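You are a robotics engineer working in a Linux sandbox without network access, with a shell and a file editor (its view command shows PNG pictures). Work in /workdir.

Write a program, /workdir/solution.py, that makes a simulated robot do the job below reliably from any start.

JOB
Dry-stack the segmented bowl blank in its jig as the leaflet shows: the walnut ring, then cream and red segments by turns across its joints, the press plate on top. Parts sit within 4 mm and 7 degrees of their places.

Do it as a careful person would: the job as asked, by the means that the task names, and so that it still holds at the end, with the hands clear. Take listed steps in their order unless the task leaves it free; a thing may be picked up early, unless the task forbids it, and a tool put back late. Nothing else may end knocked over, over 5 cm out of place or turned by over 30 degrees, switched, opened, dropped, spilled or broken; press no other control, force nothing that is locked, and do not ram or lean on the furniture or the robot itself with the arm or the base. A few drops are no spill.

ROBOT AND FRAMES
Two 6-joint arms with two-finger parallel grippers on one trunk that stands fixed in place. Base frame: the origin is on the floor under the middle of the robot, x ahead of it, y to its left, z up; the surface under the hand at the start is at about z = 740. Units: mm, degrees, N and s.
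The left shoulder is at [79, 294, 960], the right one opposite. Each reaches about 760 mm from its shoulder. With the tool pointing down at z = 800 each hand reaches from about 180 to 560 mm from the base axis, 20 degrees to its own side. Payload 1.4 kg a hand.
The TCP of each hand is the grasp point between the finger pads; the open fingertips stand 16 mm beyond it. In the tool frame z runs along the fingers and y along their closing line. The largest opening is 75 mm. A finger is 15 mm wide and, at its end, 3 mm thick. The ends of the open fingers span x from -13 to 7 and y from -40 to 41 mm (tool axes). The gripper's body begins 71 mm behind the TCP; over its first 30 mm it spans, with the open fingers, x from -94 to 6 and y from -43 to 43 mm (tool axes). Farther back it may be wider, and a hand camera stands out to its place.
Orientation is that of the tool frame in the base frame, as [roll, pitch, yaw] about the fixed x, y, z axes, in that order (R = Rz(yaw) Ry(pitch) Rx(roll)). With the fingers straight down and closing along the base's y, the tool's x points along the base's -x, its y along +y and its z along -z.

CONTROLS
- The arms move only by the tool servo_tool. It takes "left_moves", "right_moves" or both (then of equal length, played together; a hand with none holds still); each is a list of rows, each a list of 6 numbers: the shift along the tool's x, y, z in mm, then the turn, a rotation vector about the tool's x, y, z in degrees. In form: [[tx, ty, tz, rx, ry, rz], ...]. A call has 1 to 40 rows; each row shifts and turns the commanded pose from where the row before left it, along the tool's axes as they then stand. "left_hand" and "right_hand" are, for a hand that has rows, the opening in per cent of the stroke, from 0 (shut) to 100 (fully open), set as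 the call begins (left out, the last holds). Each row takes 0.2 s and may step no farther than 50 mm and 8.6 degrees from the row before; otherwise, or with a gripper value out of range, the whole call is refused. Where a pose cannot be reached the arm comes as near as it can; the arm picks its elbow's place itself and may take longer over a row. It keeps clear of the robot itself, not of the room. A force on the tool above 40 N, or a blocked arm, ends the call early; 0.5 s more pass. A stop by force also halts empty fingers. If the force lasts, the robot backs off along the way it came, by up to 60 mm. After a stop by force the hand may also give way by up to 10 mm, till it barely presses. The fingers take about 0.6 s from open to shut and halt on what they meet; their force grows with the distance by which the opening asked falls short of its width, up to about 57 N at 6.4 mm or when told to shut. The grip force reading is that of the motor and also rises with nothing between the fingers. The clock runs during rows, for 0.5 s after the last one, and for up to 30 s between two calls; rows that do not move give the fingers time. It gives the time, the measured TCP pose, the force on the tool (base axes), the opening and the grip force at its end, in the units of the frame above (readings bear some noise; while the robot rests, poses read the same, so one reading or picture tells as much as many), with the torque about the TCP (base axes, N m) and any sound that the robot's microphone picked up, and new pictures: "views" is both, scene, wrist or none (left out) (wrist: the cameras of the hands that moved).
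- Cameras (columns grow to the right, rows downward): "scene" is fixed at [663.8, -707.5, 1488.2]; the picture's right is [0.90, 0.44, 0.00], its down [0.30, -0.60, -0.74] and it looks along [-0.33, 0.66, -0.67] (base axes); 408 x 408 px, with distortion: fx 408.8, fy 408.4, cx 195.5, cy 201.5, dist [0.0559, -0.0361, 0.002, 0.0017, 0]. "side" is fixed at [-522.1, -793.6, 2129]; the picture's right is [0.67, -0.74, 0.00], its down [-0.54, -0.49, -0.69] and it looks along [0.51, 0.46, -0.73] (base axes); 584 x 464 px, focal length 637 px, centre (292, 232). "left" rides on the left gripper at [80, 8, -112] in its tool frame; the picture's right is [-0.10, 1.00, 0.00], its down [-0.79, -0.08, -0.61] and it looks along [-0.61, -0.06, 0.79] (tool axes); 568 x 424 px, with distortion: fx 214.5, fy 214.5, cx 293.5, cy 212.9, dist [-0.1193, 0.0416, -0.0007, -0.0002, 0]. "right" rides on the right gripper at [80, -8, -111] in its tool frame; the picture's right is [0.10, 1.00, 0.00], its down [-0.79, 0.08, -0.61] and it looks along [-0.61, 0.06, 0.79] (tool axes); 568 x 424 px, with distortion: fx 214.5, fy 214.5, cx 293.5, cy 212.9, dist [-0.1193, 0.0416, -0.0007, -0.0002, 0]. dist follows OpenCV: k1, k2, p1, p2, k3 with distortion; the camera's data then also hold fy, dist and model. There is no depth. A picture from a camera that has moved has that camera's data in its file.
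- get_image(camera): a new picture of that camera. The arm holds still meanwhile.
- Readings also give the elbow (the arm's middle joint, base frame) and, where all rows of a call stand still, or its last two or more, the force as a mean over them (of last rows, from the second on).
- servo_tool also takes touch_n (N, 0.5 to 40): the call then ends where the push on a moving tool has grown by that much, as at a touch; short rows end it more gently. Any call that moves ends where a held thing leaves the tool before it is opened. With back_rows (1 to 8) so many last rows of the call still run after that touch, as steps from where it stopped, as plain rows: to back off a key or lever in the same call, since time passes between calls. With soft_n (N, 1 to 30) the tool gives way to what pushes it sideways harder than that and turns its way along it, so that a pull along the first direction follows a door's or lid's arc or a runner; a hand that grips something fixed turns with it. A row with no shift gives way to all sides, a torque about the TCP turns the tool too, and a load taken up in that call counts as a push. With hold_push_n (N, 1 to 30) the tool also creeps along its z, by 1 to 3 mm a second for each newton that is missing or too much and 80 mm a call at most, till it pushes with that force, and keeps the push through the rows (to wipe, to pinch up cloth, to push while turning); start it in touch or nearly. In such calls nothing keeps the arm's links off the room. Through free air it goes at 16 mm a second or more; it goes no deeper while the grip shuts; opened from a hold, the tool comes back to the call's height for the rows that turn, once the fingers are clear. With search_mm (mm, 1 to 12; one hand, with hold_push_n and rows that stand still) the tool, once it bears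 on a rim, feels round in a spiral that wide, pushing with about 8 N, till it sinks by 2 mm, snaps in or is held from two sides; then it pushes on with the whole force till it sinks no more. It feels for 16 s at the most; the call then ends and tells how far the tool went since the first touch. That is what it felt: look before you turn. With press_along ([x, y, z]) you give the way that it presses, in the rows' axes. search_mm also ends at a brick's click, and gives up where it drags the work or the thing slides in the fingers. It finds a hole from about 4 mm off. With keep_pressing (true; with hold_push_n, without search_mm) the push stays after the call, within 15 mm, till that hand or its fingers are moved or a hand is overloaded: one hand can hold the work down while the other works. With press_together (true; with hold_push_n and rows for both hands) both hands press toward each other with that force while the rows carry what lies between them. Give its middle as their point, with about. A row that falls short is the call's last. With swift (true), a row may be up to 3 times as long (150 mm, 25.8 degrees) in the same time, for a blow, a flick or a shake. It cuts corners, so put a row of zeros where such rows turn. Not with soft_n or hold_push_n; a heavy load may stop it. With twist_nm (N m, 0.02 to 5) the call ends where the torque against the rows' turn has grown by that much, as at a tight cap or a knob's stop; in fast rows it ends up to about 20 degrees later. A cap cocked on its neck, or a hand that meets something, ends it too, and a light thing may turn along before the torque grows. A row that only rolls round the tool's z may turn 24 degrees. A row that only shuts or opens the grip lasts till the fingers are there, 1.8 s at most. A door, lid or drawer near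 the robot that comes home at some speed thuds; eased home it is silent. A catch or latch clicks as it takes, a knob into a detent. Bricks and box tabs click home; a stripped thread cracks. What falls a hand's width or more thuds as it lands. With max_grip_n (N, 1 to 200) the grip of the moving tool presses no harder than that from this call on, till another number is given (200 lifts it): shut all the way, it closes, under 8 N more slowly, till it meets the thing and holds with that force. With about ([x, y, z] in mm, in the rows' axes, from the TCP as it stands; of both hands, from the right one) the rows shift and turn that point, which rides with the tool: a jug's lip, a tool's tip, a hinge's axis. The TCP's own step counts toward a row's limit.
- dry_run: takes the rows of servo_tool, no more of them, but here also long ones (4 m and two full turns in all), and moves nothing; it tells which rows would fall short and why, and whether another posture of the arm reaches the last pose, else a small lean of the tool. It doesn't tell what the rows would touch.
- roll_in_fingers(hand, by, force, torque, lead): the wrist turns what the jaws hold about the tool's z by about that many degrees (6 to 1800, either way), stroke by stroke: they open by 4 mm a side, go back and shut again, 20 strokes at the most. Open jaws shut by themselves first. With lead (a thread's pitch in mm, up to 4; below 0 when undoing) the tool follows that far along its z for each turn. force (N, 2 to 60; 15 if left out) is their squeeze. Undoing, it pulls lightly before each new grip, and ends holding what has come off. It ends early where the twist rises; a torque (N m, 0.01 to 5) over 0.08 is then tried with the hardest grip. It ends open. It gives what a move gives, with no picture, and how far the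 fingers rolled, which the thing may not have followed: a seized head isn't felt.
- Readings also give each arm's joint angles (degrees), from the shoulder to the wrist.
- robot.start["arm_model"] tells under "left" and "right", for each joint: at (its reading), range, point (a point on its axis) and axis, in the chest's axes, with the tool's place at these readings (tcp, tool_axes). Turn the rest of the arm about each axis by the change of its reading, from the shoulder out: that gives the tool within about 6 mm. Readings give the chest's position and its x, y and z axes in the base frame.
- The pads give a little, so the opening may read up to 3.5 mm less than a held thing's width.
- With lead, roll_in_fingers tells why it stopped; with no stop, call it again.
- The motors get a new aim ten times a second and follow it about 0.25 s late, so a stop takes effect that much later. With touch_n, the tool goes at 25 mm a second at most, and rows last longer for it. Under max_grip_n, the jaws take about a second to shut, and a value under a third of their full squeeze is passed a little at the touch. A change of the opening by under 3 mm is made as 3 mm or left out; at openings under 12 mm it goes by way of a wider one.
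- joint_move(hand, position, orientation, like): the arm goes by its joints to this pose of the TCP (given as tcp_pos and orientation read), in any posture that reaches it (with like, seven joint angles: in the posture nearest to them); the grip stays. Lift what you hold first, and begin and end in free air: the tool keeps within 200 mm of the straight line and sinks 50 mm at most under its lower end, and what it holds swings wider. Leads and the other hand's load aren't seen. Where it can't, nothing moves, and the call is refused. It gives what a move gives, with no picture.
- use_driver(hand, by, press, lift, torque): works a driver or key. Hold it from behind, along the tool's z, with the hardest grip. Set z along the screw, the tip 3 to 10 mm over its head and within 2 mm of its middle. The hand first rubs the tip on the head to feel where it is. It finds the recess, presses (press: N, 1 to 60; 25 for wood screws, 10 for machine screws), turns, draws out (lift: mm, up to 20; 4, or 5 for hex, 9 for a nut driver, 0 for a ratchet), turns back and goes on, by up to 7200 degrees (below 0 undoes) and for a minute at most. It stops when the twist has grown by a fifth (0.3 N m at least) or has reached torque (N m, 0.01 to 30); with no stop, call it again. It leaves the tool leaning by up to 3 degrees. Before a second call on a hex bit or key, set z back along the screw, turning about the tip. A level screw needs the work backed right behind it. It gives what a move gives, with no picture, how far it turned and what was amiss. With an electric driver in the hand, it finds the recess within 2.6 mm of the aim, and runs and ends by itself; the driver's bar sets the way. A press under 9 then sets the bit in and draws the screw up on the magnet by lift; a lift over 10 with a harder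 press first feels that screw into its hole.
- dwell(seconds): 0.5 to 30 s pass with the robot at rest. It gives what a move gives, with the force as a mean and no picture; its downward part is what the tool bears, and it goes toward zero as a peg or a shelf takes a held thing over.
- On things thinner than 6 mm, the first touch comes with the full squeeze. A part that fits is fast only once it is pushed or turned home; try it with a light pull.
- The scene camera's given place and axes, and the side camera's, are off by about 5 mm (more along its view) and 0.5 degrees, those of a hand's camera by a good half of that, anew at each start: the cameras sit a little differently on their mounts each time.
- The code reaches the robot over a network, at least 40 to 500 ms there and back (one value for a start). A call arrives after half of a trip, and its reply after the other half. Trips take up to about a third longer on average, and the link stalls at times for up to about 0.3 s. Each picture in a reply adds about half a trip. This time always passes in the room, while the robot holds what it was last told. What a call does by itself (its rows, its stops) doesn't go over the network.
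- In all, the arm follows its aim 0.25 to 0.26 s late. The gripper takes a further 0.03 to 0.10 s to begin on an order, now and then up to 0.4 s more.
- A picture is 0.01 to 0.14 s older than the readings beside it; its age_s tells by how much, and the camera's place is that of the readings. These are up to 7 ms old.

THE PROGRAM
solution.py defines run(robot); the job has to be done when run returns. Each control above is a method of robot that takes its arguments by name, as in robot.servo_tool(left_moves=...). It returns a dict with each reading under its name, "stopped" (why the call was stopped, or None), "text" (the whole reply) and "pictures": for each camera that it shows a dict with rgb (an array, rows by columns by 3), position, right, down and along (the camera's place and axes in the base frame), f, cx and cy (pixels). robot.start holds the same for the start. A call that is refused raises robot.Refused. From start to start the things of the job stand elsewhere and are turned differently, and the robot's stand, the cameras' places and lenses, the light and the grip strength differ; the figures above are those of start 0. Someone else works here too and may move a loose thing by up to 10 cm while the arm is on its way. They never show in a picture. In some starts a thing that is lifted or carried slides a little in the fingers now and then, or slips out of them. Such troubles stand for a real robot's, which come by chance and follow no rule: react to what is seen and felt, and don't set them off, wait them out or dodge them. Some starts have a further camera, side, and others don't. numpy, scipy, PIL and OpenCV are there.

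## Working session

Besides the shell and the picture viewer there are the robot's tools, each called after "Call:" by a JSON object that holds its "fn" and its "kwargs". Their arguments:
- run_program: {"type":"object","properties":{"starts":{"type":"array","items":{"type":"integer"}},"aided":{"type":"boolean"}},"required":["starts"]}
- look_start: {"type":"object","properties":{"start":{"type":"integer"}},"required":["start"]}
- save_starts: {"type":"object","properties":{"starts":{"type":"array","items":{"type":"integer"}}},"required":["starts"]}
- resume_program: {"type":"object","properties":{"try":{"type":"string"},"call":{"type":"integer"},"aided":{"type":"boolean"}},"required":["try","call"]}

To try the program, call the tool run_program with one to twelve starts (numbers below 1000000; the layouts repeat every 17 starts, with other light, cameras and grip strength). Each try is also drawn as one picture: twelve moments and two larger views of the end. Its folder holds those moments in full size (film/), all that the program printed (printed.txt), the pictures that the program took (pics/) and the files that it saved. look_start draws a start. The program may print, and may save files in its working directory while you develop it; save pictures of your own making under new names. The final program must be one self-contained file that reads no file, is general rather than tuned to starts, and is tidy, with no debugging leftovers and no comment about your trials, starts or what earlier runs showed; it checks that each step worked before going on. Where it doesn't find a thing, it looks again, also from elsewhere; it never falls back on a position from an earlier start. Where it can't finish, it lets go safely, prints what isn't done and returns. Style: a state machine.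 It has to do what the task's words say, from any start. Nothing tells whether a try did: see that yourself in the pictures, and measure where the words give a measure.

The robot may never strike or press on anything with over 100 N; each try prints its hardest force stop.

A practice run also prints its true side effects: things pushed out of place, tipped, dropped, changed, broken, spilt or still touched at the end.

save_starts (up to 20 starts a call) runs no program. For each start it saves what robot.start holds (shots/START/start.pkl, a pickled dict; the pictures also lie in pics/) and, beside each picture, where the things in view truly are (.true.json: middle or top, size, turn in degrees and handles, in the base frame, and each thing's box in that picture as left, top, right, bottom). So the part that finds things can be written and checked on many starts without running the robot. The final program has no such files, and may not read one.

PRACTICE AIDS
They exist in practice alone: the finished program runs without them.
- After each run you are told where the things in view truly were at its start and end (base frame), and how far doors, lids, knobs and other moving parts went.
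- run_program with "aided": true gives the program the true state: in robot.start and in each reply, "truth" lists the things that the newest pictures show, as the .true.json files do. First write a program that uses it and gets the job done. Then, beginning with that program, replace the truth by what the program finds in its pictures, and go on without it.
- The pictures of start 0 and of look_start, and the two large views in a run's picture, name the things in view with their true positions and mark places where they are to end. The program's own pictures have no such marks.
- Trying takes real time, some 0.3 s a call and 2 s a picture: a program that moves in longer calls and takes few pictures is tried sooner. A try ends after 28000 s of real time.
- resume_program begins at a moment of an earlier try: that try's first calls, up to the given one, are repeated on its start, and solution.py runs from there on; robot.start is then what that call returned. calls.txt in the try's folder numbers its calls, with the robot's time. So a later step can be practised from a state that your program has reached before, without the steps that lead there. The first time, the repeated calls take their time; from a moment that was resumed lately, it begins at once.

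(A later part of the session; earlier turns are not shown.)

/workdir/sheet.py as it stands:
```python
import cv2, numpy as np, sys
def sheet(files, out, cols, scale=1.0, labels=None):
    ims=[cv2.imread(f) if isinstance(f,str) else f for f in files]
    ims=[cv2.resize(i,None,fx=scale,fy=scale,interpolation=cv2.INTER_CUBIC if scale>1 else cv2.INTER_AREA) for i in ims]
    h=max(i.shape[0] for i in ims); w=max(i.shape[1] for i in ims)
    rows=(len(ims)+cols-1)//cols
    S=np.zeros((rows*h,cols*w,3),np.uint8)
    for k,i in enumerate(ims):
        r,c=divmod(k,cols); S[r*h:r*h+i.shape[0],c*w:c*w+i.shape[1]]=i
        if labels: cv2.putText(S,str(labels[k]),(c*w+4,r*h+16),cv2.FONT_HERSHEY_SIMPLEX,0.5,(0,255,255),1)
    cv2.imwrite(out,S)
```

```bash
cd /workdir && cat src/30_calibration.py src/40_arm.py
```

```text
# ------------------------------------------------------------- calibration

NOMINAL_TABLE = 740.0
JOINT_PLAY = np.array([0.14, 0.06, 0.06, 0.08, 0.08, 0.08])


class Calibration:
    """How an arm and its camera truly lie.

    The values are the joints' offsets (6), the error of the TCP at a middle
    pose (3), the tilt of the arm's base (2) and the error of the camera's mount (6).
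    """

    TYPICAL = np.r_[0, 0.75, 0.15, np.zeros(7), -0.65, np.zeros(6)]
    DEVIATIONS = np.array([0.5, 0.4, 0.6, 2.5, 2.5, 2.5, 2, 2, 2, 0.3, 0.3, 2.5, 2.5, 2.5, 0.25, 0.25, 0.15])

    def __init__(self, side, given_mount):
        self.side, self.given_mount = side, given_mount
        self.middle = hand_pose([400, 300 * side, 820], 0)
        self.middle_joints = backward(side, self.middle)
        self.mount_prior = np.zeros(6), np.diag(1 / self.DEVIATIONS[11:])
        self.adopt(self.TYPICAL)

    def adopt(self, values):
        self.values = values.copy()
        self.mount = moved(self.given_mount, values[11:])
        self.base = turn([*values[9:11], 0])
        self.base[:3, 3] = self.middle[:3, 3] + values[6:9] - self.tool(self.middle_joints)[:3, 3]

    def correction(self, q):
        """The joints' offsets, and the sag of the wrist under the gripper's weight."""
        sag = np.zeros_like(q)
        sag[..., 3] = 0.5 * np.sin(np.radians(q[..., 1:4].sum(-1)))
        sag[..., 4] = 0.38 * np.cos(np.radians(q[..., 4]))
        return self.values[:6] + sag

    def tool(self, q):
        return self.base @ forward(self.side, q + self.correction(q))

    def joints(self, poses):
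        """The joint readings at which the tool truly has these poses."""
        true = backward(self.side, inverse(self.base) @ poses)
        return true - self.correction(true - self.correction(true))

    def prior_residuals(self):
        mean, root = self.mount_prior
        return np.r_[((self.values - self.TYPICAL) / self.DEVIATIONS)[:11], root @ (self.values[11:] - mean)]

    def jacobian(self, q, ahead=np.eye(4)):
        """How a frame that rides on the tool moves for a degree of each joint."""
        here = self.tool(q) @ ahead
        return np.array([step_between(here, self.tool(q + 0.01 * e) @ ahead) / 0.01 for e in np.eye(6)]).T


class Sighting:
    """The jig's pose before one arm's camera."""

    def __init__(self, calibration, q, view, fit):
        self.calibration, self.q = calibration, q
        self.jig = inverse(view.pose) @ fit.pose
        play = calibration.jacobian(q, calibration.mount @ self.jig) * JOINT_PLAY
        doubt = np.linalg.inv(fit.information + 1e-4 * np.eye(6)) + play @ play.T + spread(.2, .2, .4, .1, .1, .1)
        self.root = np.linalg.inv(np.linalg.cholesky(doubt))

    @property
    def pose(self):
        return self.calibration.tool(self.q) @ self.calibration.mount @ self.jig


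def tempered(residuals, limit):
    return residuals / np.sqrt(1 + np.sum(residuals ** 2, -1, keepdims=True) / limit ** 2)


def calibrate(calibrations, sightings):
    """Makes the jig lie level and, unless it was moved, in one place. Returns the table's height."""
    size = len(Calibration.DEVIATIONS)
    first_place = 2 * size + 1

    def residuals(unknowns, slack):
        for k, calibration in enumerate(calibrations):
            calibration.adopt(unknowns[k * size:(k + 1) * size])
        table, places = unknowns[2 * size], unknowns[first_place:].reshape(-1, 3)
        misses = [s.root @ step_between(shift([x, y, table + JIG_HEIGHT]) @ turn(yaw * Z), s.pose)
                  for s, (x, y, yaw) in zip(sightings, places)]
        return np.concatenate([*(c.prior_residuals() for c in calibrations), [(table - NOMINAL_TABLE) / 2],
                               tempered(np.array(misses), 6 + 10 * slack).ravel(),
                               tempered(np.diff(places, axis=0) / slack, 5).ravel()])

    poses = [s.pose for s in sightings]
    yaws = np.unwrap([heading(pose[:3, 0]) for pose in poses], period=360)
    unknowns = np.concatenate([*(c.values for c in calibrations), [NOMINAL_TABLE],
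                               *([*pose[:2, 3], yaw] for pose, yaw in zip(poses, yaws))])
    for slack in (4.0, 1.0, 0.3):
        unknowns = least_squares(residuals, unknowns, args=(slack,), max_nfev=6, x_scale='jac').x
    residuals(unknowns, slack)
    return unknowns[2 * size]


# -------------------------------------------------------------------- arms

class Mishap(Exception):
    """A step did not go as planned."""


SAFE_HEIGHT = JIG_HEIGHT + PIN_HEIGHT + 11
LOWEST_JOINTS = np.array([-145.0, -85, 15, -87, 4, -117])
HIGHEST_JOINTS = np.array([170.0, 115, 172, 87, 176, 117])
HAND_CORNERS = np.vstack(finger_solids(45) + PALM + [CAMERA])
NOTHING = np.zeros((0, 3))


class Arm:
    """One arm, steered joint by joint against its friction. Its poses are calibrated ones."""

    SAG = np.array([0, 0.16, 0.2, 0, 0, 0])
    FRICTION = np.array([0.38, 0.35, 0.75, 0.7, 0.75, 0.64])
    BREAKAWAY = np.array([0.6, 0.8, 0.8, 0.7, 0.95, 0.8])
    SHOULDER_DRAG = np.array([0, 0.0024, 0, 0, 0, 0])  # added to both for each mm of reach
    NUDGE_GAIN = np.array([0.3, 0.43, 0.4, 0.39, 0.4, 0.34])
    NUDGE_SCATTER = np.array([0.16, 0.2, 0.25, 0.1, 0.07, 0.07])

    def __init__(self, robot, name):
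        self.robot, self.name = robot, name
        self.side = 1 if name == 'left' else -1
        self.table = NOMINAL_TABLE
        self.take(robot.start)
        self.aim = self.q
        self.stickiness = np.zeros((6, 2))
        picture = robot.start['pictures'][name]
        self.lens = Lens(picture)
        camera = shift(picture['position'])
        camera[:3, :3] = Rotation.from_matrix(np.array([picture[k] for k in ('right', 'down', 'along')]).T).as_matrix()
        self.calibration = Calibration(self.side, inverse(forward(self.side, self.q)) @ camera)

    def take(self, reply):
        pose = shift(reply[self.name + '_tcp_pos'])
        pose[:3, :3] = Rotation.from_euler('xyz', reply[self.name + '_orientation'], degrees=True).as_matrix()
        self.q = backward(self.side, pose)
        self.opening = reply[self.name + '_gripper_width']

    @property
    def pose(self):
        return self.calibration.tool(self.q)

    @property
    def drag(self):
        return self.SHOULDER_DRAG * np.hypot(*(self.pose[:3, 3] - arm_base(self.side))[:2])

    def look(self):
        picture = self.robot.get_image(camera=self.name)['pictures'][self.name]
        return View(picture['rgb'], self.lens, self.pose, self.calibration.mount, self.opening, self.table)

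    def anchor(self):
        """Sets the commanded pose to where the arm is, so that it is known again."""
        self.aim = self.q
        pose = forward(self.side, self.q)
        try:
            self.take(self.robot.joint_move(
                hand=self.name, position=pose[:3, 3].tolist(), like=np.insert(self.q, 2, 0).tolist(),
                orientation=Rotation.from_matrix(pose[:3, :3]).as_euler('xyz', degrees=True).tolist()))
        except self.robot.Refused:
            pass

    def send(self, rows, **options):
        reply = self.robot.servo_tool(**{self.name + '_moves': rows}, **options)
        self.take(reply)
        if reply['stopped']:
            self.anchor()
            raise Mishap(f"the {self.name} arm was stopped: {reply['stopped']}")

    def play(self, path):
        """Commands these joint angles one after the other."""
        rows = []
        for goal in np.clip(path - self.SAG, LOWEST_JOINTS, HIGHEST_JOINTS):
            step = step_between(forward(self.side, self.aim), forward(self.side, goal))
            count = int(max(np.linalg.norm(step[:3]) / 42, np.linalg.norm(step[3:]) / 8)) + 1
            for q in np.linspace(self.aim, goal, count + 1)[1:]:
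                row = inverse(forward(self.side, self.aim)) @ forward(self.side, q)
                rows.append(step_between(np.eye(4), row).tolist())
                self.aim = q
        for first in range(0, len(rows), 40):
            self.send(rows[first:first + 40])
        if np.abs(self.q - self.aim).max() > 6:
            self.anchor()
            raise Mishap(f'the {self.name} arm did not get where it was sent')

    def follow(self, poses):
        """Goes through the poses, each joint's aim leading it by as much as friction holds it back."""
        path = np.vstack([self.q, self.calibration.joints(np.array(poses))])
        lead = (self.FRICTION + self.drag) * np.clip(np.diff(path, axis=0) * len(poses) / 0.3, -1, 1)
        ahead = path[1:] + lead
        self.play(np.vstack([ahead, ahead[-1], ahead[-1], path[-1]]))

    def glide(self, goal, pace=12.0):
        """Goes straight to the goal, by `pace` mm a row."""
        step = step_between(self.pose, goal)
        count = int(max(np.linalg.norm(step[:3]) / pace, np.linalg.norm(step[3:]) / 4)) + 1
        self.follow([moved(self.pose, step * k / count) for k in range(1, count + 1)])

    def settle(self, goal, level=0.7, height=1.2):
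        """Nudges the joints till the hand is within these tolerances; returns the step that is left."""
        weights = 1 / np.array([level, level, height, 1.0, 1.0, 1.5])
        for _ in range(7):
            miss = step_between(self.pose, goal)
            if np.hypot(*miss[:2]) < level and abs(miss[2]) < height and np.linalg.norm(miss[3:]) < 2:
                break
            self.nudge(self.best_nudge(self.calibration.jacobian(self.q) * weights[:, None], miss * weights))
        return step_between(self.pose, goal)

    def best_nudge(self, jacobian, miss):
        """The joint change that is expected to leave the least miss; each joint that moves adds scatter."""
        choices = []
        for used in itertools.product((0, 1), repeat=6):
            columns = jacobian * used
            change = np.linalg.lstsq(columns, miss, rcond=None)[0] * used
            scatter = np.sum(columns ** 2 * (self.NUDGE_SCATTER ** 2 + (0.15 * change) ** 2))
            choices.append((np.sum((columns @ change - miss) ** 2) + scatter, change))
        return min(choices[1:], key=lambda choice: choice[0])[1].clip(-1.2, 1.2)

    def nudge(self, change):
        """A short pull beyond friction moves a joint by less than a steady one can."""
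        start, sign = self.q, np.sign(change)
        way = (np.arange(6), (change > 0).astype(int))
        pull = sign * (self.BREAKAWAY + self.drag + self.stickiness[way]) + change / self.NUDGE_GAIN
        self.play(np.array([start + pull, start + change]))
        gained = self.q - start
        lacking = np.where(np.abs(gained) < 0.06, 0.15 * sign ** 2, 0.3 * sign * (change - gained) / self.NUDGE_GAIN)
        self.stickiness[way] = np.clip(self.stickiness[way] + lacking.clip(-0.2, 0.2), -0.4, 0.6)

    def lifted(self, poses, load=NOTHING):
        """The poses raised, if need be, till the hand and its load clear everything on the table."""
        lowest = (poses[..., 2, :3] @ np.vstack([HAND_CORNERS, load]).T).min(-1) + poses[..., 2, 3]
        poses = poses.copy()
        poses[..., 2, 3] += np.maximum(self.table + SAFE_HEIGHT - lowest, 0)
        return poses

    def travel(self, goal, load=NOTHING):
        """Goes to the goal, or to above it, at a safe height."""
        if self.lifted(self.pose, load)[2, 3] > self.pose[2, 3] + 6:
            self.glide(self.lifted(self.pose, load))
        start, goal = self.pose, self.lifted(goal, load)
        end = self.calibration.joints(goal)
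        ends = np.array([start[:3, 3], goal[:3, 3]]) - arm_base(self.side)
        nearest = min(240, *np.hypot(ends[:, 0], ends[:, 1]))
        count = int(max(np.linalg.norm(ends[1] - ends[0]) / 22, np.abs(end - self.q).max() / 5.5)) + 2
        poses = []
        for share in np.sin(np.linspace(0, np.pi / 2, count + 1)[1:]) ** 2:
            pose = self.calibration.tool(self.q + share * (end - self.q))
            place = ends[0] + share * (ends[1] - ends[0])
            place[:2] *= max(1, nearest / np.hypot(*place[:2]))
            pose[:3, 3] = arm_base(self.side) + place
            poses.append(self.lifted(pose, load))
        self.follow(poses)

    def spread_fingers(self, width, rows=3):
        self.send([[0.0] * 6] * rows, **{self.name + '_hand': min(100.0, 100 * width / STROKE)}, max_grip_n=40)

    def strain(self, poses, least_bend, leeway=0):
        """How near the joints' ends these poses take the arm; infinite where it can't have them."""
        q = self.calibration.joints(poses)
        room = np.minimum(q - LOWEST_JOINTS, HIGHEST_JOINTS - q) - 4 + leeway
        room[..., 2] = np.minimum(room[..., 2], q[..., 2] - least_bend + 2 * leeway)
        return np.where(room.min(-1) > 0, np.sum(ramp(room, np.array([8, 8, 25, 8, 8, 8]), 0) ** 2, -1), np.inf)

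    def vantage(self, point, height, roll=0.0, lean=0.0):
        """A pose at that height over the point, or as near to it as the arm reaches."""
        offset = point - arm_base(self.side)
        yaw, reach = heading(offset), np.hypot(*offset[:2])
        level = arm_base(self.side) * [1, 1, 0] + (self.table + height) * Z
        radii = sorted(np.arange(200, 600, 10), key=lambda radius: abs(radius - reach))
        poses = np.array([hand_pose(level + radius * direction(yaw), yaw, lean, roll) for radius in radii])
        return poses[np.isfinite(self.strain(poses, 40)).argmax()]

    def park(self):
        place = arm_base(self.side) + 250 * direction(25 * self.side) + 20 * Z
        if np.linalg.norm(self.pose[:3, 3] - place) > 30:
            self.travel(hand_pose(place, 25 * self.side))
```

```bash
cd /workdir && cat src/50_planning.py
```

```text
# ---------------------------------------------------------------- planning

FINGER_ROOM = 7.0
LOWER_RADIUS, UPPER_RADIUS = 45.9, 53.2
BEAM_FRONT, BEAM_TOP = 112.0, 905.0


def ring_places(radius, height, angles):
    return [turn((angle - 90) * Z) @ shift([0, radius, height + THICKNESS / 2]) for angle in angles]


# The leaflet's steps, each with its places in the jig's frame.
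STEPS = {'walnut': ring_places(LOWER_RADIUS, 0, np.arange(0, 360, 45)),
         'cream': ring_places(UPPER_RADIUS, THICKNESS, np.arange(22.5, 360, 90)),
         'red': ring_places(UPPER_RADIUS, THICKNESS, np.arange(67.5, 360, 90)),
         'plate': [shift(2 * THICKNESS * Z)]}


def finger_sections(heights, spacing):
    """Points of a finger's gripping face, as x, z and the finger's thickness there."""
    points = []
    for z in heights:
        back, thick = (np.interp(-z, -FINGER[:, 0], FINGER[:, k]) for k in (1, 2))
        for share in np.linspace(0, 1, int((FINGER_FRONT - back) / spacing) + 2):
            points.append([back + share * (FINGER_FRONT - back), z, thick * (1 + share) / 2])
    return np.array(points)


FINGERTIP = finger_sections(np.arange(TIP, -10, -1), 1.0) @ [[1, 0, 0], [0, 0, 1], [0, 0, 0]]
FINGER_POINTS = np.vstack([finger_sections(np.arange(TIP, -6, -3.5), 7), finger_sections(np.arange(-10, -60, -8), 12)])
BODY_POINTS = np.vstack([CAMERA, *PALM, list(itertools.product(np.linspace(-95, 8, 9), np.linspace(-45, 45, 8), [-52]))])


def hand_points(width):
    """Points of the hand's surface, with the fingers both shut on this width and open."""
    x, z, thick = FINGER_POINTS.T
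    return np.vstack([BODY_POINTS, *(np.c_[x, side * y, z] for side in (1, -1)
                                     for y in (width / 2 + 0 * x, width / 2 + FINGER_ROOM + thick))])


def upright(part):
    return part.kind != 'plate' and part.tilt > 55


def upright_frame(part):
    """For a segment that stands on a narrow face: its y is across the broad faces and its z is up."""
    up = unit(part.pose[2, :3] * [1, 1, 0])
    frame = np.eye(4)
    frame[:3, :3] = np.array([np.cross(Z, up), Z, up]).T
    return frame


class Grips:
    """Ways to hold a part: poses of the tool in the part's frame, and how awkward each is."""

    def __init__(self, tools, costs, width):
        self.tools, self.costs, self.width = np.array(tools), np.array(costs), width

    @classmethod
    def of(cls, part, whim=0):
        frame, width = (upright_frame(part), THICKNESS) if upright(part) else (np.eye(4), WIDTHS[part.kind])
        top = (part.shape.corners @ frame[:3, 2]).max()
        depths, slides = {14.5: 0.0, 10.8: 0.7, 7.5: 2.5}, (0, -4, 4)
        if part.kind == 'plate':
            depths, slides = {20.0: 0.0}, (0,)
        tools, costs = [], []
        for side, lean, depth, slide in itertools.product((0, 180), range(-30, 41, 10), depths, slides):
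            tool = turn(side * Z) @ turn(-lean * Y) @ FINGERS_DOWN
            x, _, z = carry(tool, FINGERTIP).T
            touching = x[z < z.min() + min(depth, 12)]
            tools.append(frame @ shift([slide - (touching.min() + touching.max()) / 2, 0, top - depth - z.min()]) @ tool)
            costs.append((lean / 18) ** 2 + depths[depth] + abs(slide) / 10)
        return cls(tools, costs + min(whim, 4) * np.random.default_rng(whim).random(len(costs)), width)


class Site:
    """What is known of the table: the jig, the parts and the ground."""

    def __init__(self, arms):
        self.arms = arms
        self.jig = self.ground = None
        self.parts = []

    def others(self, part):
        return [thing for thing in [self.jig, *self.parts] if thing is not part]

    def on_jig(self, part):
        return self.jig.gap(part.position) < JIG_RADIUS + 15 and part.corners[:, 2].max() > self.jig.position[2] + 8

    def load(self):
        """What lies on the jig, in the jig's frame."""
        return [Thing(part.kind, inverse(self.jig.pose) @ part.pose) for part in self.parts if self.on_jig(part)]

    def find_loose(self, views):
        """The parts that the views show besides the known ones, no more of a kind than there are."""
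        known, table, found = self.others(None), self.ground.table, []
        heights = table + np.array([17, 37, 56] if self.parts else [17, 37])
        for kind, places in STEPS.items():
            missing = len(places) - sum(part.kind == kind for part in self.parts)
            if missing:
                found += (find_plates(views) if kind == 'plate' else find_segments(views, kind, known, heights))[:missing]
        for part in found:
            if part.tilt < 4 and not self.on_jig(part):
                part.pose = shift(-self.ground.distance(part.position) * Z - part.shape.corners[:, 2].min() * Z) @ part.pose
        return found

    def move_jig(self, pose):
        for part in [part for part in self.parts if self.on_jig(part)]:
            part.pose = pose @ inverse(self.jig.pose) @ part.pose
        self.jig = Thing('jig', pose)

    def sits(self, part, place):
        miss = step_between(place, inverse(self.jig.pose) @ part.pose)
        turned = miss[3:5] if part.kind == 'plate' else miss[3:]
        return np.hypot(*miss[:2]) < 2.8 and abs(miss[2]) < 3.5 and np.linalg.norm(turned) < 5

    def progress(self):
        """The parts that sit in their places on sound footing, and the empty places of each step."""
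        seated, empty, gaps = [], {}, []
        for kind, places in STEPS.items():
            empty[kind] = []
            for place in places:
                part = next((part for part in self.parts if part.kind == kind and self.sits(part, place)), None)
                reach = 70 if kind == 'plate' else 30
                if part and not any(gap[2] < place[2, 3] - 5 and np.hypot(*(gap - place[:3, 3])[:2]) < reach
                                    for gap in gaps):
                    seated.append(part)
                else:
                    empty[kind].append(place)
                    gaps.append(place[:3, 3])
        return seated, {kind: places for kind, places in empty.items() if places}

    def clearance(self, tools, width, obstacles):
        points = np.einsum('gij,pj->gpi', tools[:, :3, :3], hand_points(width)) + tools[:, None, :3, 3]
        room = np.minimum(self.ground.distance(points), np.maximum(points[..., 0] - BEAM_FRONT, points[..., 2] - BEAM_TOP))
        for thing in obstacles:
            low, high = thing.corners.min(0) - 6, thing.corners.max(0) + 6
            near = np.all((points > low) & (points < high), -1)
            if near.any():
                room[near] = np.minimum(room[near], thing.distance(points[near]))
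        return room.min(1)

    def effort(self, pose, grips, obstacles, least_room=0.8, leeway=0):
        """For each arm and grip, how hard it is to hold the part at this pose; infinite where it can't be."""
        tools = pose @ grips.tools
        raised = shift(max(self.ground.table + SAFE_HEIGHT + 9 - pose[2, 3], 0) * Z) @ tools
        effort = np.array([arm.strain(tools, 30, leeway) + 0.3 * arm.strain(raised, 20, leeway) for arm in self.arms])
        reached = np.isfinite(effort).any(0)
        if reached.any():
            near = [thing for thing in obstacles if thing.gap(pose[:3, 3]) < 150 + thing.shape.radius]
            room = self.clearance(tools[reached], grips.width, near)
            effort[:, reached] += np.where(room > least_room, 2 * ramp(room, 4, 0) ** 2, np.inf)
        return effort

    def free_spots(self, part, count=10):
        """Level places with room for the part and the fingers, nearest to its way to the jig first."""
        need = 8 + part.shape.radius
        free = self.ground.room > need
        for thing in self.others(part):
            free &= np.linalg.norm(GRID - thing.position[:2], axis=-1) > need + 4 + min(thing.shape.radius, JIG_RADIUS)
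        places = GRID[free & (GRID[..., 0] > 215)]
        reach = np.max([np.linalg.norm(places - arm_base(arm.side)[:2], axis=1) for arm in self.arms], axis=0)
        detour = sum(np.linalg.norm(places - thing.position[:2], axis=1) for thing in (part, self.jig))
        spots = []
        for place in places[np.argsort(detour + 3 * np.maximum(reach, 440))]:
            if all(np.hypot(*(place - spot[:2])) > 40 for spot in spots):
                spots.append(np.r_[place, -self.ground.distance(np.r_[place, 0])])
                if len(spots) == count:
                    break
        return spots


def lies(part, pose):
    """The poses that count as this one: the plate may be turned in any way."""
    return [pose @ turn(yaw * Z) for yaw in (range(0, 180, 20) if part.kind == 'plate' else [0])]


def set_down_poses(part, spot):
    """Poses in which to let go of the part there; an upright one is tilted so far that it falls flat."""
    turns = [turn(tilt * X) @ inverse(upright_frame(part)) for tilt in (55, -55)] if upright(part) else [np.eye(4)]
    rise = [(3 if upright(part) else 0) - carry(pose, part.shape.corners)[:, 2].min() for pose in turns]
    return [shift(spot + up * Z) @ turn(yaw * Z) @ pose for pose, up in zip(turns, rise) for yaw in range(0, 360, 30)]


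class Options:
    """Poses that a part might have, with the effort for each pose, arm and grip."""

    def __init__(self, site, poses, grips, obstacles, in_jig=False, least_room=0.8):
        self.site, self.poses, self.grips, self.in_jig = site, poses, grips, in_jig
        self.efforts = np.array([site.effort(pose, grips, obstacles, least_room) for pose in poses])
        self.least = (self.efforts + grips.costs).min()

    @classmethod
    def on_table(cls, site, part, grips):
        poses = [pose for spot in site.free_spots(part) for pose in set_down_poses(part, spot)]
        return cls(site, poses or [part.pose], grips, site.others(part))


class Move:
    """The easiest way to take a part from where it lies to one of the poses offered."""

    def __init__(self, part, start, end):
        total = start.efforts.min(0) + end.efforts.min(0) + start.grips.costs
        arm, grip = np.unravel_index(total.argmin(), total.shape)
        self.part, self.site, self.cost = part, start.site, total.min()
        self.arm, self.grip, self.width = self.site.arms[arm], start.grips.tools[grip], start.grips.width
        self.start = start.poses[start.efforts[:, arm, grip].argmin()]
        self.aim_at(end.poses[end.efforts[:, arm, grip].argmin()], end.in_jig)

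    def aim_at(self, pose, in_jig):
        self.in_jig, self.end = in_jig, inverse(self.site.jig.pose) @ pose if in_jig else pose

    @property
    def goal(self):
        return self.site.jig.pose @ self.end if self.in_jig else self.end


DETOUR = 4.0


def move_aside(site, part, start, place=None):
    """A move to a free spot, and the cost of going on from there to the place."""
    spots = Options.on_table(site, part, start.grips)
    onward = np.zeros(len(spots.poses))
    if place:
        onward = (spots.efforts + place.efforts.min(0) + start.grips.costs).min((1, 2))
    spots.efforts += onward[:, None, None] + np.linspace(0, 1, len(onward))[:, None, None]
    move = Move(part, start, spots)
    return move, onward[[pose is move.end for pose in spots.poses].index(True)]


def possible_moves(site, whim):
    """Moves that bring the job on, the best first. `whim` varies the choice of grips after a failure."""
    seated, empty = site.progress()
    kind, places = next(iter(empty.items()))
    loose = [part for part in site.parts if part not in seated]
    strays = sorted((part for part in loose if site.on_jig(part)), key=lambda part: -part.position[2])
    wanted = strays or [part for part in loose if part.kind == kind]
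    starts = {part: Options(site, lies(part, part.pose), Grips.of(part, whim), site.others(part)) for part in wanted}
    ready = [part for part in wanted if part.kind == kind and not upright(part) and len(strays) < 2]
    if ready:
        obstacles = [thing for thing in site.others(None) if thing not in strays]
        ends = [Options(site, lies(ready[0], site.jig.pose @ place), starts[ready[0]].grips, obstacles, True)
                for place in places]
        moves = [[Move(part, starts[part], end) for end in ends] for part in ready]
        costs = np.array([[move.cost for move in row] for row in moves])
        relayed = np.array([[starts[part].least + end.least + DETOUR for end in ends] for part in ready])
        apart = [3.0 * all(part.gap(end.poses[0][:3, 3]) > 45 for part in seated) for end in ends]
        pairs = zip(*linear_sum_assignment(np.minimum(costs, relayed).clip(0, 99)))
        for i, j in sorted(pairs, key=lambda pair: min(costs[pair], relayed[pair]) + apart[pair[1]]):
            if relayed[i, j] < costs[i, j]:
                relay, onward = move_aside(site, ready[i], starts[ready[i]], ends[j])
                if onward < costs[i, j] - DETOUR / 2:
                    yield relay
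            yield moves[i][j]
    for part in wanted:
        if part in strays or upright(part):
            yield move_aside(site, part, starts[part])[0]
```

```bash
cd /workdir && cat src/60_job.py; cat hook.py build.py dev.py
```

```text
# ----------------------------------------------------------------- the job

def in_axes_of(pose, covariance):
    """A covariance given in the pose's axes, in those of the base."""
    axes = np.kron(np.eye(2), pose[:3, :3])
    return axes @ covariance @ axes.T


def backed_off(tool, distance):
    """The tool drawn back as nearly upward as the part between its fingers allows."""
    return shift(distance * unit(Z - tool[2, 1] * tool[:3, 1])) @ tool


class Job:
    """The state machine. Each state is a method that returns the next one."""

    JIG_VIEWS = [(170, -100, 0), (145, -70, -20), (150, 0, -35), (200, 0, 0), (145, 70, -20), (170, 100, 0)]
    TABLE_VIEWS = [(-20, 400, 0), (-30, 240, 6), (35, 250, 6), (20, 400, 0)]
    MOST_MISHAPS, MOST_MOVES = 20, 70

    def __init__(self, robot):
        self.arms = [Arm(robot, name) for name in ('left', 'right')]
        self.site = Site(self.arms)
        self.move = None
        self.hold = None  # the pose of the held part in the tool's frame
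        self.calibrated = self.surveyed = False
        self.mishaps = self.moves = self.whim = 0

    def run(self):
        state = self.calibrate
        while state:
            try:
                state = state()
            except Mishap as mishap:
                print(f'{state.__name__}: {mishap}')
                self.mishaps += 1
                self.whim += 1
                self.surveyed = False
                state = self.recover if self.mishaps < self.MOST_MISHAPS else self.finish

    # ---- states

    def calibrate(self):
        sightings = []
        for arm in self.arms:
            self.use(arm)
            arm.spread_fingers(STROKE)
            for height, roll, lean in self.JIG_VIEWS:
                view, fit = self.look_at_jig(height, roll * arm.side, lean)
                if fit.count > 90 and fit.support > 0.85:
                    sightings.append(Sighting(arm.calibration, arm.q, view, fit))
        if len(sightings) < len(self.JIG_VIEWS):
            raise Mishap('too few clear views of the jig')
        table = calibrate([arm.calibration for arm in self.arms], sightings)
        for arm in self.arms:
            arm.table = table
        self.site.move_jig(sightings[-1].pose)
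        self.calibrated = True
        return self.survey

    def survey(self):
        """Finds every part anew, from ever more sides till all are found."""
        site, views = self.site, []
        site.parts = [part for part in site.parts if site.on_jig(part)]
        for roll in (0, 75, -75):
            for arm in sorted(self.arms, key=lambda arm: arm is not self.arm):
                self.use(arm)
                arm.spread_fingers(STROKE)
                view, _ = self.look_at_jig(150, roll, -10)
                self.check_load(view)
                views.append(view)
                arm.spread_fingers(0)
                for yaw, reach, lean in self.TABLE_VIEWS:
                    point = arm_base(arm.side) + reach * direction(yaw * arm.side)
                    arm.travel(arm.vantage(point, 210, roll, lean))
                    views.append(arm.look())
            site.ground = Ground(views, self.arm.table)
            loose = site.find_loose(views)
            if len(site.parts) + sum(part.merit > 0.72 for part in loose) == sum(map(len, STEPS.values())):
                break
        site.parts += loose
        self.surveyed = True
        return self.plan

    def plan(self):
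        if not self.surveyed:
            return self.survey
        if not self.site.progress()[1] or self.moves == self.MOST_MOVES:
            return self.finish
        self.move = next((move for move in possible_moves(self.site, self.whim) if np.isfinite(move.cost)), None)
        if self.move is None:
            self.mishaps += self.MOST_MISHAPS // 4
            raise Mishap('no part that is needed next can be taken to its place')
        self.move.part.pose = self.move.start
        self.moves += 1
        return self.approach

    def approach(self):
        move, arm, part = self.move, self.move.arm, self.move.part
        self.use(arm)
        arm.spread_fingers(move.width + 2 * FINGER_ROOM)
        arm.travel(part.pose @ move.grip)
        arm.anchor()
        view = arm.look()
        if self.site.on_jig(part):
            self.track_jig(view)
        self.find_again(view, part)
        if np.linalg.norm(step_between(move.start, part.pose)[3:]) > 12 or not self.can_hold(part.pose, move.grip):
            return self.plan
        return self.grip

    def grip(self):
        move, arm, part = self.move, self.arm, self.move.part
        tool = part.pose @ move.grip
        above = backed_off(tool, 28 if part.kind == 'plate' else 22)
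        arm.glide(above)
        arm.settle(above, 2.0, 3.0)
        arm.glide(tool, 7)
        miss = arm.settle(tool, 1.8, 1.2)
        if np.linalg.norm(miss[:3]) > 4:
            raise Mishap('the fingers are blocked on their way to the part')
        self.hold = shift(miss[:3] @ tool[:3, :3] * [1, 0, 1]) @ inverse(move.grip)
        arm.spread_fingers(0, rows=6)
        self.feel_hold()
        arm.glide(above, 7)
        return self.carry

    def carry(self):
        move, arm = self.move, self.arm
        arm.travel(move.goal @ inverse(self.hold), carry(self.hold, move.part.shape.corners))
        self.take_aim()
        if not move.in_jig:
            return self.set_aside
        if not self.can_hold(move.goal, inverse(self.hold), least_room=-1.5):
            raise Mishap('the part cannot be put in its place as it is held')
        return self.fit_plate if move.part.kind == 'plate' else self.fit_segment

    def fit_segment(self):
        """Goes down outside the ring, slides in between the neighbours over the fence, and sets down."""
        self.bring(9 * Y + 22 * Z, 1.5, 2.5)
        self.bring(9 * Y + 8.5 * Z, 1.2, 1.2)
        self.steer(9 * Y + 8.5 * Z, 0.9)
        self.bring(-0.3 * Y + 8 * Z, 0.7, 1.2)
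        self.steer(-0.3 * Y + 8 * Z, 0.6)
        self.lower()
        return self.release

    def fit_plate(self):
        above = (PIN_HEIGHT - 2 * THICKNESS + 3) * Z
        self.bring(above, 0.7, 1.2)
        self.steer(above, 0.5)
        self.lower()
        return self.release

    def set_aside(self):
        self.bring(8 * Z, 3.0, 2.5)
        self.arm.glide(self.tool_for(-Z), 4)
        return self.release

    def release(self):
        arm, part = self.arm, self.move.part
        part.pose = arm.pose @ self.hold
        self.hold = None
        arm.spread_fingers(self.move.width + 2 * FINGER_ROOM)
        arm.glide(backed_off(arm.pose, 28), 6)
        return self.inspect

    def inspect(self):
        move, arm, part = self.move, self.arm, self.move.part
        arm.glide(arm.lifted(backed_off(arm.pose, 15)))
        view = arm.look()
        if move.in_jig:
            self.track_jig(view)
        self.find_again(view, part)
        if move.in_jig:
            if not self.check_load(view):
                raise Mishap('a part in the jig is not where it was')
            self.whim = 0 if self.site.sits(part, move.end) else self.whim + 1
        return self.plan

    def recover(self):
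        """Takes a part that is still held to a free spot; otherwise frees the hand."""
        arm, move = self.arm, self.move
        if self.hold is not None and self.feels_part():
            spots = Options.on_table(self.site, move.part, Grips([inverse(self.hold)], [0], move.width))
            move.aim_at(spots.poses[spots.efforts[:, self.arms.index(arm), 0].round().argmin()], False)
            return self.carry
        if self.hold is not None:
            self.site.parts.remove(move.part)
            self.hold = None
            if arm.opening > 5:
                arm.spread_fingers(arm.opening + 2 * FINGER_ROOM)
        arm.glide(arm.lifted(backed_off(arm.pose, 15)), 7)
        return self.survey if self.calibrated else self.calibrate

    def finish(self):
        for arm in self.arms:
            arm.park()
        empty = self.site.progress()[1] if self.site.jig else STEPS
        for kind, places in empty.items():
            print(f'not done: {len(places)} x {kind} not in place')
        if not empty:
            print('The blank is stacked and the press plate is on.')

    # ---- steps that states share

    def use(self, arm):
        for other in self.arms:
            if other is not arm:
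                other.park()
        self.arm = arm

    def look_at_jig(self, height, roll, lean):
        """A view of the jig and its fit; where the jig isn't seen, it is sought all over the table."""
        arm, site = self.arm, self.site
        poses = [arm.vantage(site.jig.position, height, roll, lean)] if site.jig else []
        poses += [arm.vantage(np.array([330, y, 0]), 250, side_roll) for side_roll in (0, 70) for y in (100, -50, 250)]
        for pose in poses:
            arm.travel(pose)
            view = arm.look()
            fit = find_jig(view, heading(site.jig.pose[:3, 0]), site.load()) if site.jig else find_jig(view)
            if fit:
                site.move_jig(fit.pose)
                return view, fit
        raise Mishap('the jig is not to be seen')

    def track_jig(self, view):
        site = self.site
        yaw = heading(site.jig.pose[:3, 0])
        level = shift([*site.jig.position[:2], view.table + JIG_HEIGHT]) @ turn(yaw * Z)
        fit = locate(view, site.jig.shape, level, spread(2.5, 2.5, 1.2, 0.4, 0.4, 1), site.others(site.jig))
        if fit.support < 0.7:
            fit = find_jig(view, yaw, site.load())
        if fit is None:
            raise Mishap('the jig is not where it was')
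        site.move_jig(fit.pose)

    def find_again(self, view, part):
        others = self.site.others(part)
        doubt = spread(4, 4, 2.5, 1.5, 1.5, 0.1) if part.kind == 'plate' else lie_doubt(part.pose, 4, 2.5)
        guesses = [judge(view, part.kind, locate(view, part.shape, part.pose, doubt, others), others)]
        guesses[0].merit += 0.08
        if part.kind != 'plate':
            guesses += guess_segments(view, part.kind, others, [part.position[2]], part.position)
        best = max(guesses, key=lambda guess: guess.merit)
        if best.merit < CONVINCING:
            self.site.parts.remove(part)
            raise Mishap(f'the {part.kind} part is not where it was')
        part.pose = best.pose

    def check_load(self, view):
        """Measures anew what the view shows of the parts on the jig. Forgets those that are gone."""
        site, all_there = self.site, True
        for part in [part for part in site.parts if site.on_jig(part)]:
            others = site.others(part)
            fit = locate(view, part.shape, part.pose, spread(1.2, 1.2, 0.4, 0.4, 0.4, 2), others)
            if fit.count >= 12 and fit.support > 0.7:
                part.pose = fit.pose
            elif fit.count >= 14 and fit.support < 0.35:
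                site.parts.remove(part)
                all_there = False
        return all_there

    def can_hold(self, pose, grip, least_room=0.0):
        grips = Grips([grip], [0], self.move.width)
        effort = self.site.effort(pose, grips, self.site.others(self.move.part), least_room, leeway=3)
        return np.isfinite(effort[self.arms.index(self.arm), 0])

    def feels_part(self):
        return self.move.width - 6 < self.arm.opening < self.move.width + 6

    def feel_hold(self):
        if not self.feels_part():
            raise Mishap(f'the fingers do not hold the {self.move.part.kind} part')

    def take_aim(self):
        """Looks how the part lies in the fingers and, if it goes there, where the jig is."""
        self.feel_hold()
        part, view = self.move.part, self.arm.look()
        prior = view.tool @ self.hold
        fits = [locate(view, part.shape, prior, in_axes_of(view.tool, spread(slide, 0.8, slide, 0.6, swing, 0.6)))
                for slide, swing in ((1.2, 1.5), (5, 9))]
        fit = fits[1] if fits[1].support > fits[0].support + 0.1 else fits[0]
        if fit.support < 0.55 and self.move.in_jig:
            raise Mishap('the part lies askew in the fingers')
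        self.hold, part.pose = inverse(view.tool) @ fit.pose, fit.pose
        if self.move.in_jig:
            self.track_jig(view)

    def tool_for(self, offset):
        """The tool's pose that has the held part at this offset from its goal."""
        goal = self.move.goal
        return (goal @ shift(offset) if self.move.in_jig else shift(offset) @ goal) @ inverse(self.hold)

    def bring(self, offset, level, height):
        tool = self.tool_for(offset)
        self.arm.glide(tool, 12 if np.linalg.norm(tool[:3, 3] - self.arm.pose[:3, 3]) > 20 else 4)
        if np.linalg.norm(self.arm.settle(tool, level, height)[:3]) > 4:
            raise Mishap('the part is blocked on its way')

    def steer(self, offset, level):
        """Corrects the held part's place by pictures till it is within the tolerance."""
        for _ in range(3):
            self.take_aim()
            miss = step_between(self.arm.pose, self.tool_for(offset))
            if np.hypot(*miss[:2]) < 1.3 * level:
                return
            self.arm.settle(self.tool_for(offset), level, 1.2)
            if np.hypot(*miss[:2]) < 2.2 * level:
                return

    def lower(self):
        tool = self.tool_for(-1.0 * Z)
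        self.arm.glide(tool, 3)
        self.feel_hold()
        if self.arm.pose[2, 3] > tool[2, 3] + 2.5:
            self.arm.settle(self.tool_for(0 * Z), 1.0, 1.2)
        if self.arm.pose[2, 3] > tool[2, 3] + 4:
            raise Mishap('the part does not go down into its place')


def run(robot):
    Job(robot).run()


# ======================= development only
import pickle, time as _time
np.set_printoptions(precision=1, suppress=True, linewidth=200)
LOG = []
KIND = {'walnut segment': 'walnut', 'maple segment': 'cream', 'padauk segment': 'red', 'ring jig': 'jig'}
class Recorder:
    def __init__(s, robot):
        s.robot, s.start, s.Refused, s.n, s.truth, s.t, s.state = robot, robot.start, robot.Refused, 0, None, 0, ''
    def __getattr__(s, name):
        def call(**kw):
            s.n += 1
            r = getattr(s.robot, name)(**kw)
            s.t = r.get('time_s', s.t)
            if name == 'get_image':
                s.truth = r.get('truth'); s.rgb = r['pictures'][kw['camera']]['rgb']
            else:
                LOG.append(dict(type='call', n=s.n, name=name, state=s.state, kw=kw, r={k: v for k, v in r.items() if k not in ('pictures', 'truth')}))
            return r
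        return call
def _truth_of(rec, kind, pos):
    c = [t for t in rec.truth or [] if KIND.get(t['name']) == kind]
    return min(c, key=lambda t: np.linalg.norm(t['centre'] - pos)) if c else None
def _belief(job):
    return dict(jig=job.site.jig and job.site.jig.pose.copy(), parts=[(p.kind, p.pose.copy()) for p in job.site.parts], hold=job.hold,
                part=job.site.parts.index(job.move.part) if job.move and job.move.part in job.site.parts else None,
                goal=job.move and job.move.goal)
def run(robot):
    rec = Recorder(robot); job = Job(rec)
    look = Arm.look
    def logged_look(arm):
        v = look(arm)
        LOG.append(dict(type='view', n=rec.n, state=rec.state, arm=arm.name, q=arm.q, opening=arm.opening, truth=rec.truth, tool=v.tool, mount=arm.calibration.mount,
                        table=arm.table, jpg=cv2.imencode('.png', rec.rgb)[1], before=_belief(job)))
        return v
    Arm.look = logged_look
    def wrap(name):
        f = getattr(job, name)
        def state():
            rec.state = name; n0 = rec.n
            try: return f()
            finally:
                LOG.append(dict(type='state', name=name, n=rec.n, t=rec.t, after=_belief(job)))
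                m = job.move; s = ''
                if name == 'plan' and m:
                    s = f"{m.part.kind} {m.part.position} tilt {m.part.tilt:.0f} {m.arm.name} cost {m.cost:.1f} lean {angle_between(m.grip[:3,2],-Z):.0f} -> {'jig' if m.in_jig else 'spot'} {m.end[:3,3]}"
                if name == 'survey': s = f"{[(k, sum(p.kind == k for p in job.site.parts)) for k in STEPS]} merit {min([p.merit for p in job.site.parts] or [0]):.2f}"
                if name == 'grip': s = f"width {job.arm.opening}"
                if name == 'inspect' and m.in_jig: s = f"miss {step_between(np.eye(4), inverse(m.goal) @ m.part.pose)}"
                print(f'[{rec.n} {rec.t:.0f}s {_time.process_time():.0f}c] {name} {s}', flush=True)
        state.__name__ = name
        setattr(job, name, state)
    for name in ('calibrate survey plan approach grip carry fit_segment fit_plate set_aside release inspect recover drag_jig finish').split():
        if hasattr(job, name): wrap(name)
    for name in ('take_aim', 'track_jig', 'find_again'):
        def wrap2(name, f):
            def g(*a):
                try: return f(*a)
                finally: LOG.append(dict(type=name, n=rec.n, after=_belief(job)))
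            setattr(job, name, g)
        wrap2(name, getattr(job, name))
    job.MOST_MOVES = DEV_MOVES or job.MOST_MOVES; job.MOST_MISHAPS = DEV_MISHAPS or job.MOST_MISHAPS
    try: job.run()
    except Exception:
        import traceback; print(traceback.format_exc())
    finally:
        pickle.dump(dict(log=LOG, cal={a.name: (a.calibration.values, a.calibration.given_mount) for a in job.arms},
                         start={k: v for k, v in robot.start.items()}), open('log.pkl', 'wb'))
        print(' ' * 3000)
import glob, sys
s = ''.join(open(f).read() for f in sorted(glob.glob('/workdir/src/*.py')))
if len(sys.argv) > 1:
    s += f'\nDEV_MOVES, DEV_MISHAPS = {sys.argv[1]}, {sys.argv[2]}\n' + open('/workdir/hook.py').read()
open('/workdir/solution.py', 'w').write(s)
compile(s, 'solution.py', 'exec'); print(s.count('\n'), 'lines')
import glob, pickle, sys, time
exec(''.join(open(f).read() for f in sorted(glob.glob('/workdir/src/*.py'))))
from sheet import sheet
np.set_printoptions(precision=2,suppress=True,linewidth=200)
def rpose(r,h):
    T=shift(r[h+'_tcp_pos']); T[:3,:3]=Rotation.from_euler('xyz',r[h+'_orientation'],degrees=True).as_matrix(); return T
def cpose(p):
    T=shift(p['position']); T[:3,:3]=Rotation.from_matrix(np.array([p['right'],p['down'],p['along']]).T).as_matrix(); return T
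def overlay(view,items,scale=2,crop=None,gamma=1):
    im=(np.exp(view.image)-12).clip(0,255)[...,::-1]; im=(255*(im/255)**gamma).astype(np.uint8)
    o=np.zeros(2)
    if crop is not None:
        c,r=crop; o=np.clip(np.array(c).round().astype(int)-r,0,[im.shape[1]-2*r,im.shape[0]-2*r]); im=im[o[1]:o[1]+2*r,o[0]:o[0]+2*r]
    im=cv2.resize(im,None,fx=scale,fy=scale,interpolation=cv2.INTER_CUBIC)
    for it in items:
        shape,pose=it[:2]; col=it[2] if len(it)>2 else (0,255,0)
        O=Outline(view,shape,pose,it[3] if len(it)>3 else ())
        for u,t in zip(O.pixels,O.along):
            a,b=[tuple((((u+s*t-o+.5)*scale-.5)*16).astype(int)) for s in(-1.2,1.2)]
            cv2.line(im,a,b,col,1,cv2.LINE_AA,4)
    return im
def load_run(run,use=None,verbose=False):
    """calibrated views of a probe log"""
    L=[l for l in pickle.load(open(f'runs/{run}/log.pkl','rb')) if l[4]['pictures']]; lens={}; cal={}; S=[]; D=[]; n={'left':0,'right':0}
    for l in L:
        h=l[0]; r=l[4]; p=r['pictures'][h]; T=rpose(r,h); side=1 if h=='left' else -1
        if h not in lens:
            lens[h]=Lens(p); ms=[inverse(rpose(m[4],h))@cpose(m[4]['pictures'][h]) for m in L if m[0]==h]
            cal[h]=Calibration(side,moved(ms[0],np.mean([step_between(ms[0],m) for m in ms],0)))
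        q=backward(side,T); D.append((h,q,r)); n[h]+=1
        v=View(p['rgb'],lens[h],cal[h].tool(q),cal[h].mount,r[h+'_gripper_width'],740)
        J=[t for t in r['truth'] if t['name']=='ring jig']
        if not J or (use and n[h]>use): continue
        f=locate(v,SHAPES['jig'],shift([*J[0]['centre'][:2],765.5])@turn(J[0]['yaw']*Z),spread(15,15,8,3,3,5))
        if f.count>90 and f.support>.85: S.append(Sighting(cal[h],q,v,f)); S[-1].truth=J[0]
    t0=time.time(); table=calibrate([cal['left'],cal['right']],S)
    if verbose:
        print(run,len(S),'table',round(table,1),'t',round(time.time()-t0,1))
        for h in cal:
            E=np.array([step_between(shift([*s.truth['centre'][:2],table+JIG_HEIGHT])@turn(s.truth['yaw']*Z),s.pose) for s in S if s.calibration is cal[h]])
            print('  ',h[0],cal[h].values,'\n       err mean',E.mean(0),'sd',E.std(0))
    return D,cal,lens,table
def views_of(D,cal,lens,table):
    for h,q,r in D: yield h,r,View(r['pictures'][h]['rgb'],lens[h],cal[h].tool(q),cal[h].mount,r[h+'_gripper_width'],table)
KIND={'walnut segment':'walnut','maple segment':'cream','padauk segment':'red','ring jig':'jig'}
def load_cal(run,name='cal.pkl'):
    L=[l for l in pickle.load(open(f'runs/{run}/log.pkl','rb')) if l[4]['pictures']]
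    C,table=pickle.load(open(f'runs/{run}/{name}','rb')); cal={};lens={};D=[]
    for l in L:
        h=l[0]; r=l[4]; side=1 if h=='left' else -1
        if h not in lens: lens[h]=Lens(r['pictures'][h]); cal[h]=Calibration(side,C[h][1]); cal[h].adopt(C[h][0])
        D.append((h,backward(side,rpose(r,h)),r))
    return D,cal,lens,table
class Run:
    def __init__(s,name):
        d=pickle.load(open(f'runs/{name}/log.pkl','rb')); s.log=d['log']; s.start=d['start']; s.cal={}
        s.lens={h:Lens(d['start']['pictures'][h]) for h in('left','right')}
        for h,(v,m) in d['cal'].items(): s.cal[h]=Calibration(1 if h=='left' else -1,m); s.cal[h].adopt(v)
        s.views=[e for e in s.log if e['type']=='view']
    def view(s,e):
        if isinstance(e,int): e=min(s.views,key=lambda v:abs(v['n']-e))
        return View(cv2.imdecode(e['jpg'],1),s.lens[e['arm']],e['tool'],e['mount'],e['opening'],e['table'])
    def entry(s,n): return min(s.views,key=lambda v:abs(v['n']-n))
    def after(s,e,kind):
        return next((x['after'] for x in s.log if x['type']==kind and x['n']==e['n']),None)
def tpose(t):
    if t['name']=='ring jig': return shift([*t['centre'][:2],765.5])@turn(t['yaw']*Z)
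    return shift(t['centre'])@turn((t['yaw']+180)*Z)
def tnear(e,kind,pos):
    c=[t for t in e['truth'] or [] if KIND.get(t['name'])==kind]
    return min(c,key=lambda t:np.linalg.norm(t['centre']-pos)) if c else None
def site_of(b,arms=None):
    S=Site(arms); S.jig=Thing('jig',b['jig']); S.parts=[Thing(k,p) for k,p in b['parts']]; return S
```

```bash
cd /workdir && ls runs | tail -5; grep -v '^ *$' runs/011_start0/printed.txt | grep -v -E '\] (approach|carry|release|fit_segment) $' | head -70 | cut -c1-170
```

```text
009_start8
010_start0
010_start12
011_start0
011_start12
[28 72s 12c] calibrate 
[53 129s 40c] survey [('walnut', 8), ('cream', 4), ('red', 4), ('plate', 1)] merit 0.76
[53 129s 40c] plan walnut [370.8 389.1 758.4] tilt 1 left cost 1.1 lean 0 -> jig [ 0.  45.9  9. ]
[61 171s 40c] grip width 23.0
[85 206s 41c] inspect miss [ 1.  -0.5 -0.5  0.  -0.4  0.3]
[85 206s 41c] plan walnut [331.8 394.8 758.4] tilt 1 left cost 1.1 lean 0 -> jig [-32.5  32.5   9. ]
[93 223s 42c] grip width 23.0
[106 245s 42c] inspect miss [-1.4 -0.3  1.2 -0.2  0.1 -2.2]
[106 245s 43c] plan walnut [393.1 304.  758.4] tilt 1 left cost 1.1 lean 0 -> jig [-45.9  -0.    9. ]
[114 265s 43c] grip width 23.0
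[132 292s 43c] inspect miss [-0.5 -1.2  0.6 -0.   0.4  0.2]
[132 292s 44c] plan walnut [442.7 303.8 758.4] tilt 1 left cost 1.2 lean 0 -> jig [32.5 32.5  9. ]
[140 308s 44c] grip width 23.0
fit_segment: the part is blocked on its way
[155 332s 44c] recover 
[160 343s 44c] set_aside 
[164 349s 44c] inspect 
[164 349s 44c] plan walnut [334.5  45.8 748.5] tilt 0 left cost 1.2 lean 0 -> spot [331.   46.  749.4]
[189 403s 69c] survey [('walnut', 8), ('cream', 4), ('red', 4), ('plate', 1)] merit 0.80
[189 403s 69c] plan walnut [318.2 265.1 758.4] tilt 0 left cost 1.5 lean 10 -> jig [32.5 32.5  9. ]
[198 448s 69c] grip width 23.0
[220 480s 70c] inspect miss [ 0.  -0.4  0.2 -0.  -0.1 -2.8]
[220 480s 71c] plan walnut [333.7  46.5 749.4] tilt 0 right cost 1.1 lean 0 -> jig [-32.5 -32.5   9. ]
[229 504s 71c] grip width 23.0
[253 541s 72c] inspect miss [-1.7 -0.7  0.   0.   0.2 -0.3]
[253 541s 72c] plan walnut [517.9 281.6 758.4] tilt 1 left cost 1.4 lean 10 -> jig [45.9 -0.   9. ]
[262 566s 72c] grip width 23.0
[285 600s 73c] inspect miss [-2.6  0.1  2.3 -0.2  0.2 -0.3]
[285 600s 73c] plan walnut [319.8 512.8 758.4] tilt 0 left cost 1.4 lean 10 -> jig [  0.  -45.9   9. ]
[293 619s 73c] grip width 23.0
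[311 649s 74c] inspect miss [-0.2  0.1 -0.9  0.1  0.1 -0.1]
[311 649s 74c] plan walnut [383.2 509.4 758.4] tilt 0 left cost 1.4 lean 0 -> jig [ 32.5 -32.5   9. ]
[320 668s 74c] grip width 23.0
[349 709s 75c] inspect miss [ 1.9 -0.8  1.1  0.1 -0.   2.3]
[349 709s 75c] plan cream [ 536.7 -156.1  758.4] tilt 1 right cost 0.2 lean 0 -> jig [-49.2 -20.4  27. ]
approach: the cream part is not where it was
[355 726s 75c] recover 
[380 780s 103c] survey [('walnut', 8), ('cream', 4), ('red', 4), ('plate', 1)] merit 0.80
[380 780s 103c] plan cream [ 404.2 -184.5  758.4] tilt 0 right cost 0.4 lean 10 -> jig [-49.2 -20.4  27. ]
[389 825s 103c] grip width 25.0
[411 860s 104c] inspect miss [-0.9 -0.2 -1.  -0.2  0.   0. ]
inspect: the cream part is not where it was
[412 862s 104c] recover 
[437 917s 131c] survey [('walnut', 8), ('cream', 4), ('red', 4), ('plate', 1)] merit 0.80
[437 917s 131c] plan cream [ 315.4 -211.8  758.4] tilt 0 right cost 1.5 lean 10 -> jig [ 20.4 -49.2  27. ]
approach: the cream part is not where it was
[443 953s 131c] recover 
[468 1008s 157c] survey [('walnut', 8), ('cream', 4), ('red', 4), ('plate', 1)] merit 0.80
[468 1008s 157c] plan cream [ 537.  -155.9  758.4] tilt 1 right cost 2.4 lean 20 -> jig [-20.4  49.2  27. ]
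approach: the cream part is not where it was
[474 1047s 157c] recover 
[499 1101s 179c] survey [('walnut', 8), ('cream', 4), ('red', 4), ('plate', 1)] merit 0.80
[499 1101s 179c] plan cream [ 474.7 -156.4  758.4] tilt 0 right cost 2.3 lean 20 -> jig [-20.4  49.2  27. ]
approach: the cream part is not where it was
not done: 3 x cream not in place
not done: 4 x red not in place
not done: 1 x plate not in place
[505 1140s 180c] finish 
```

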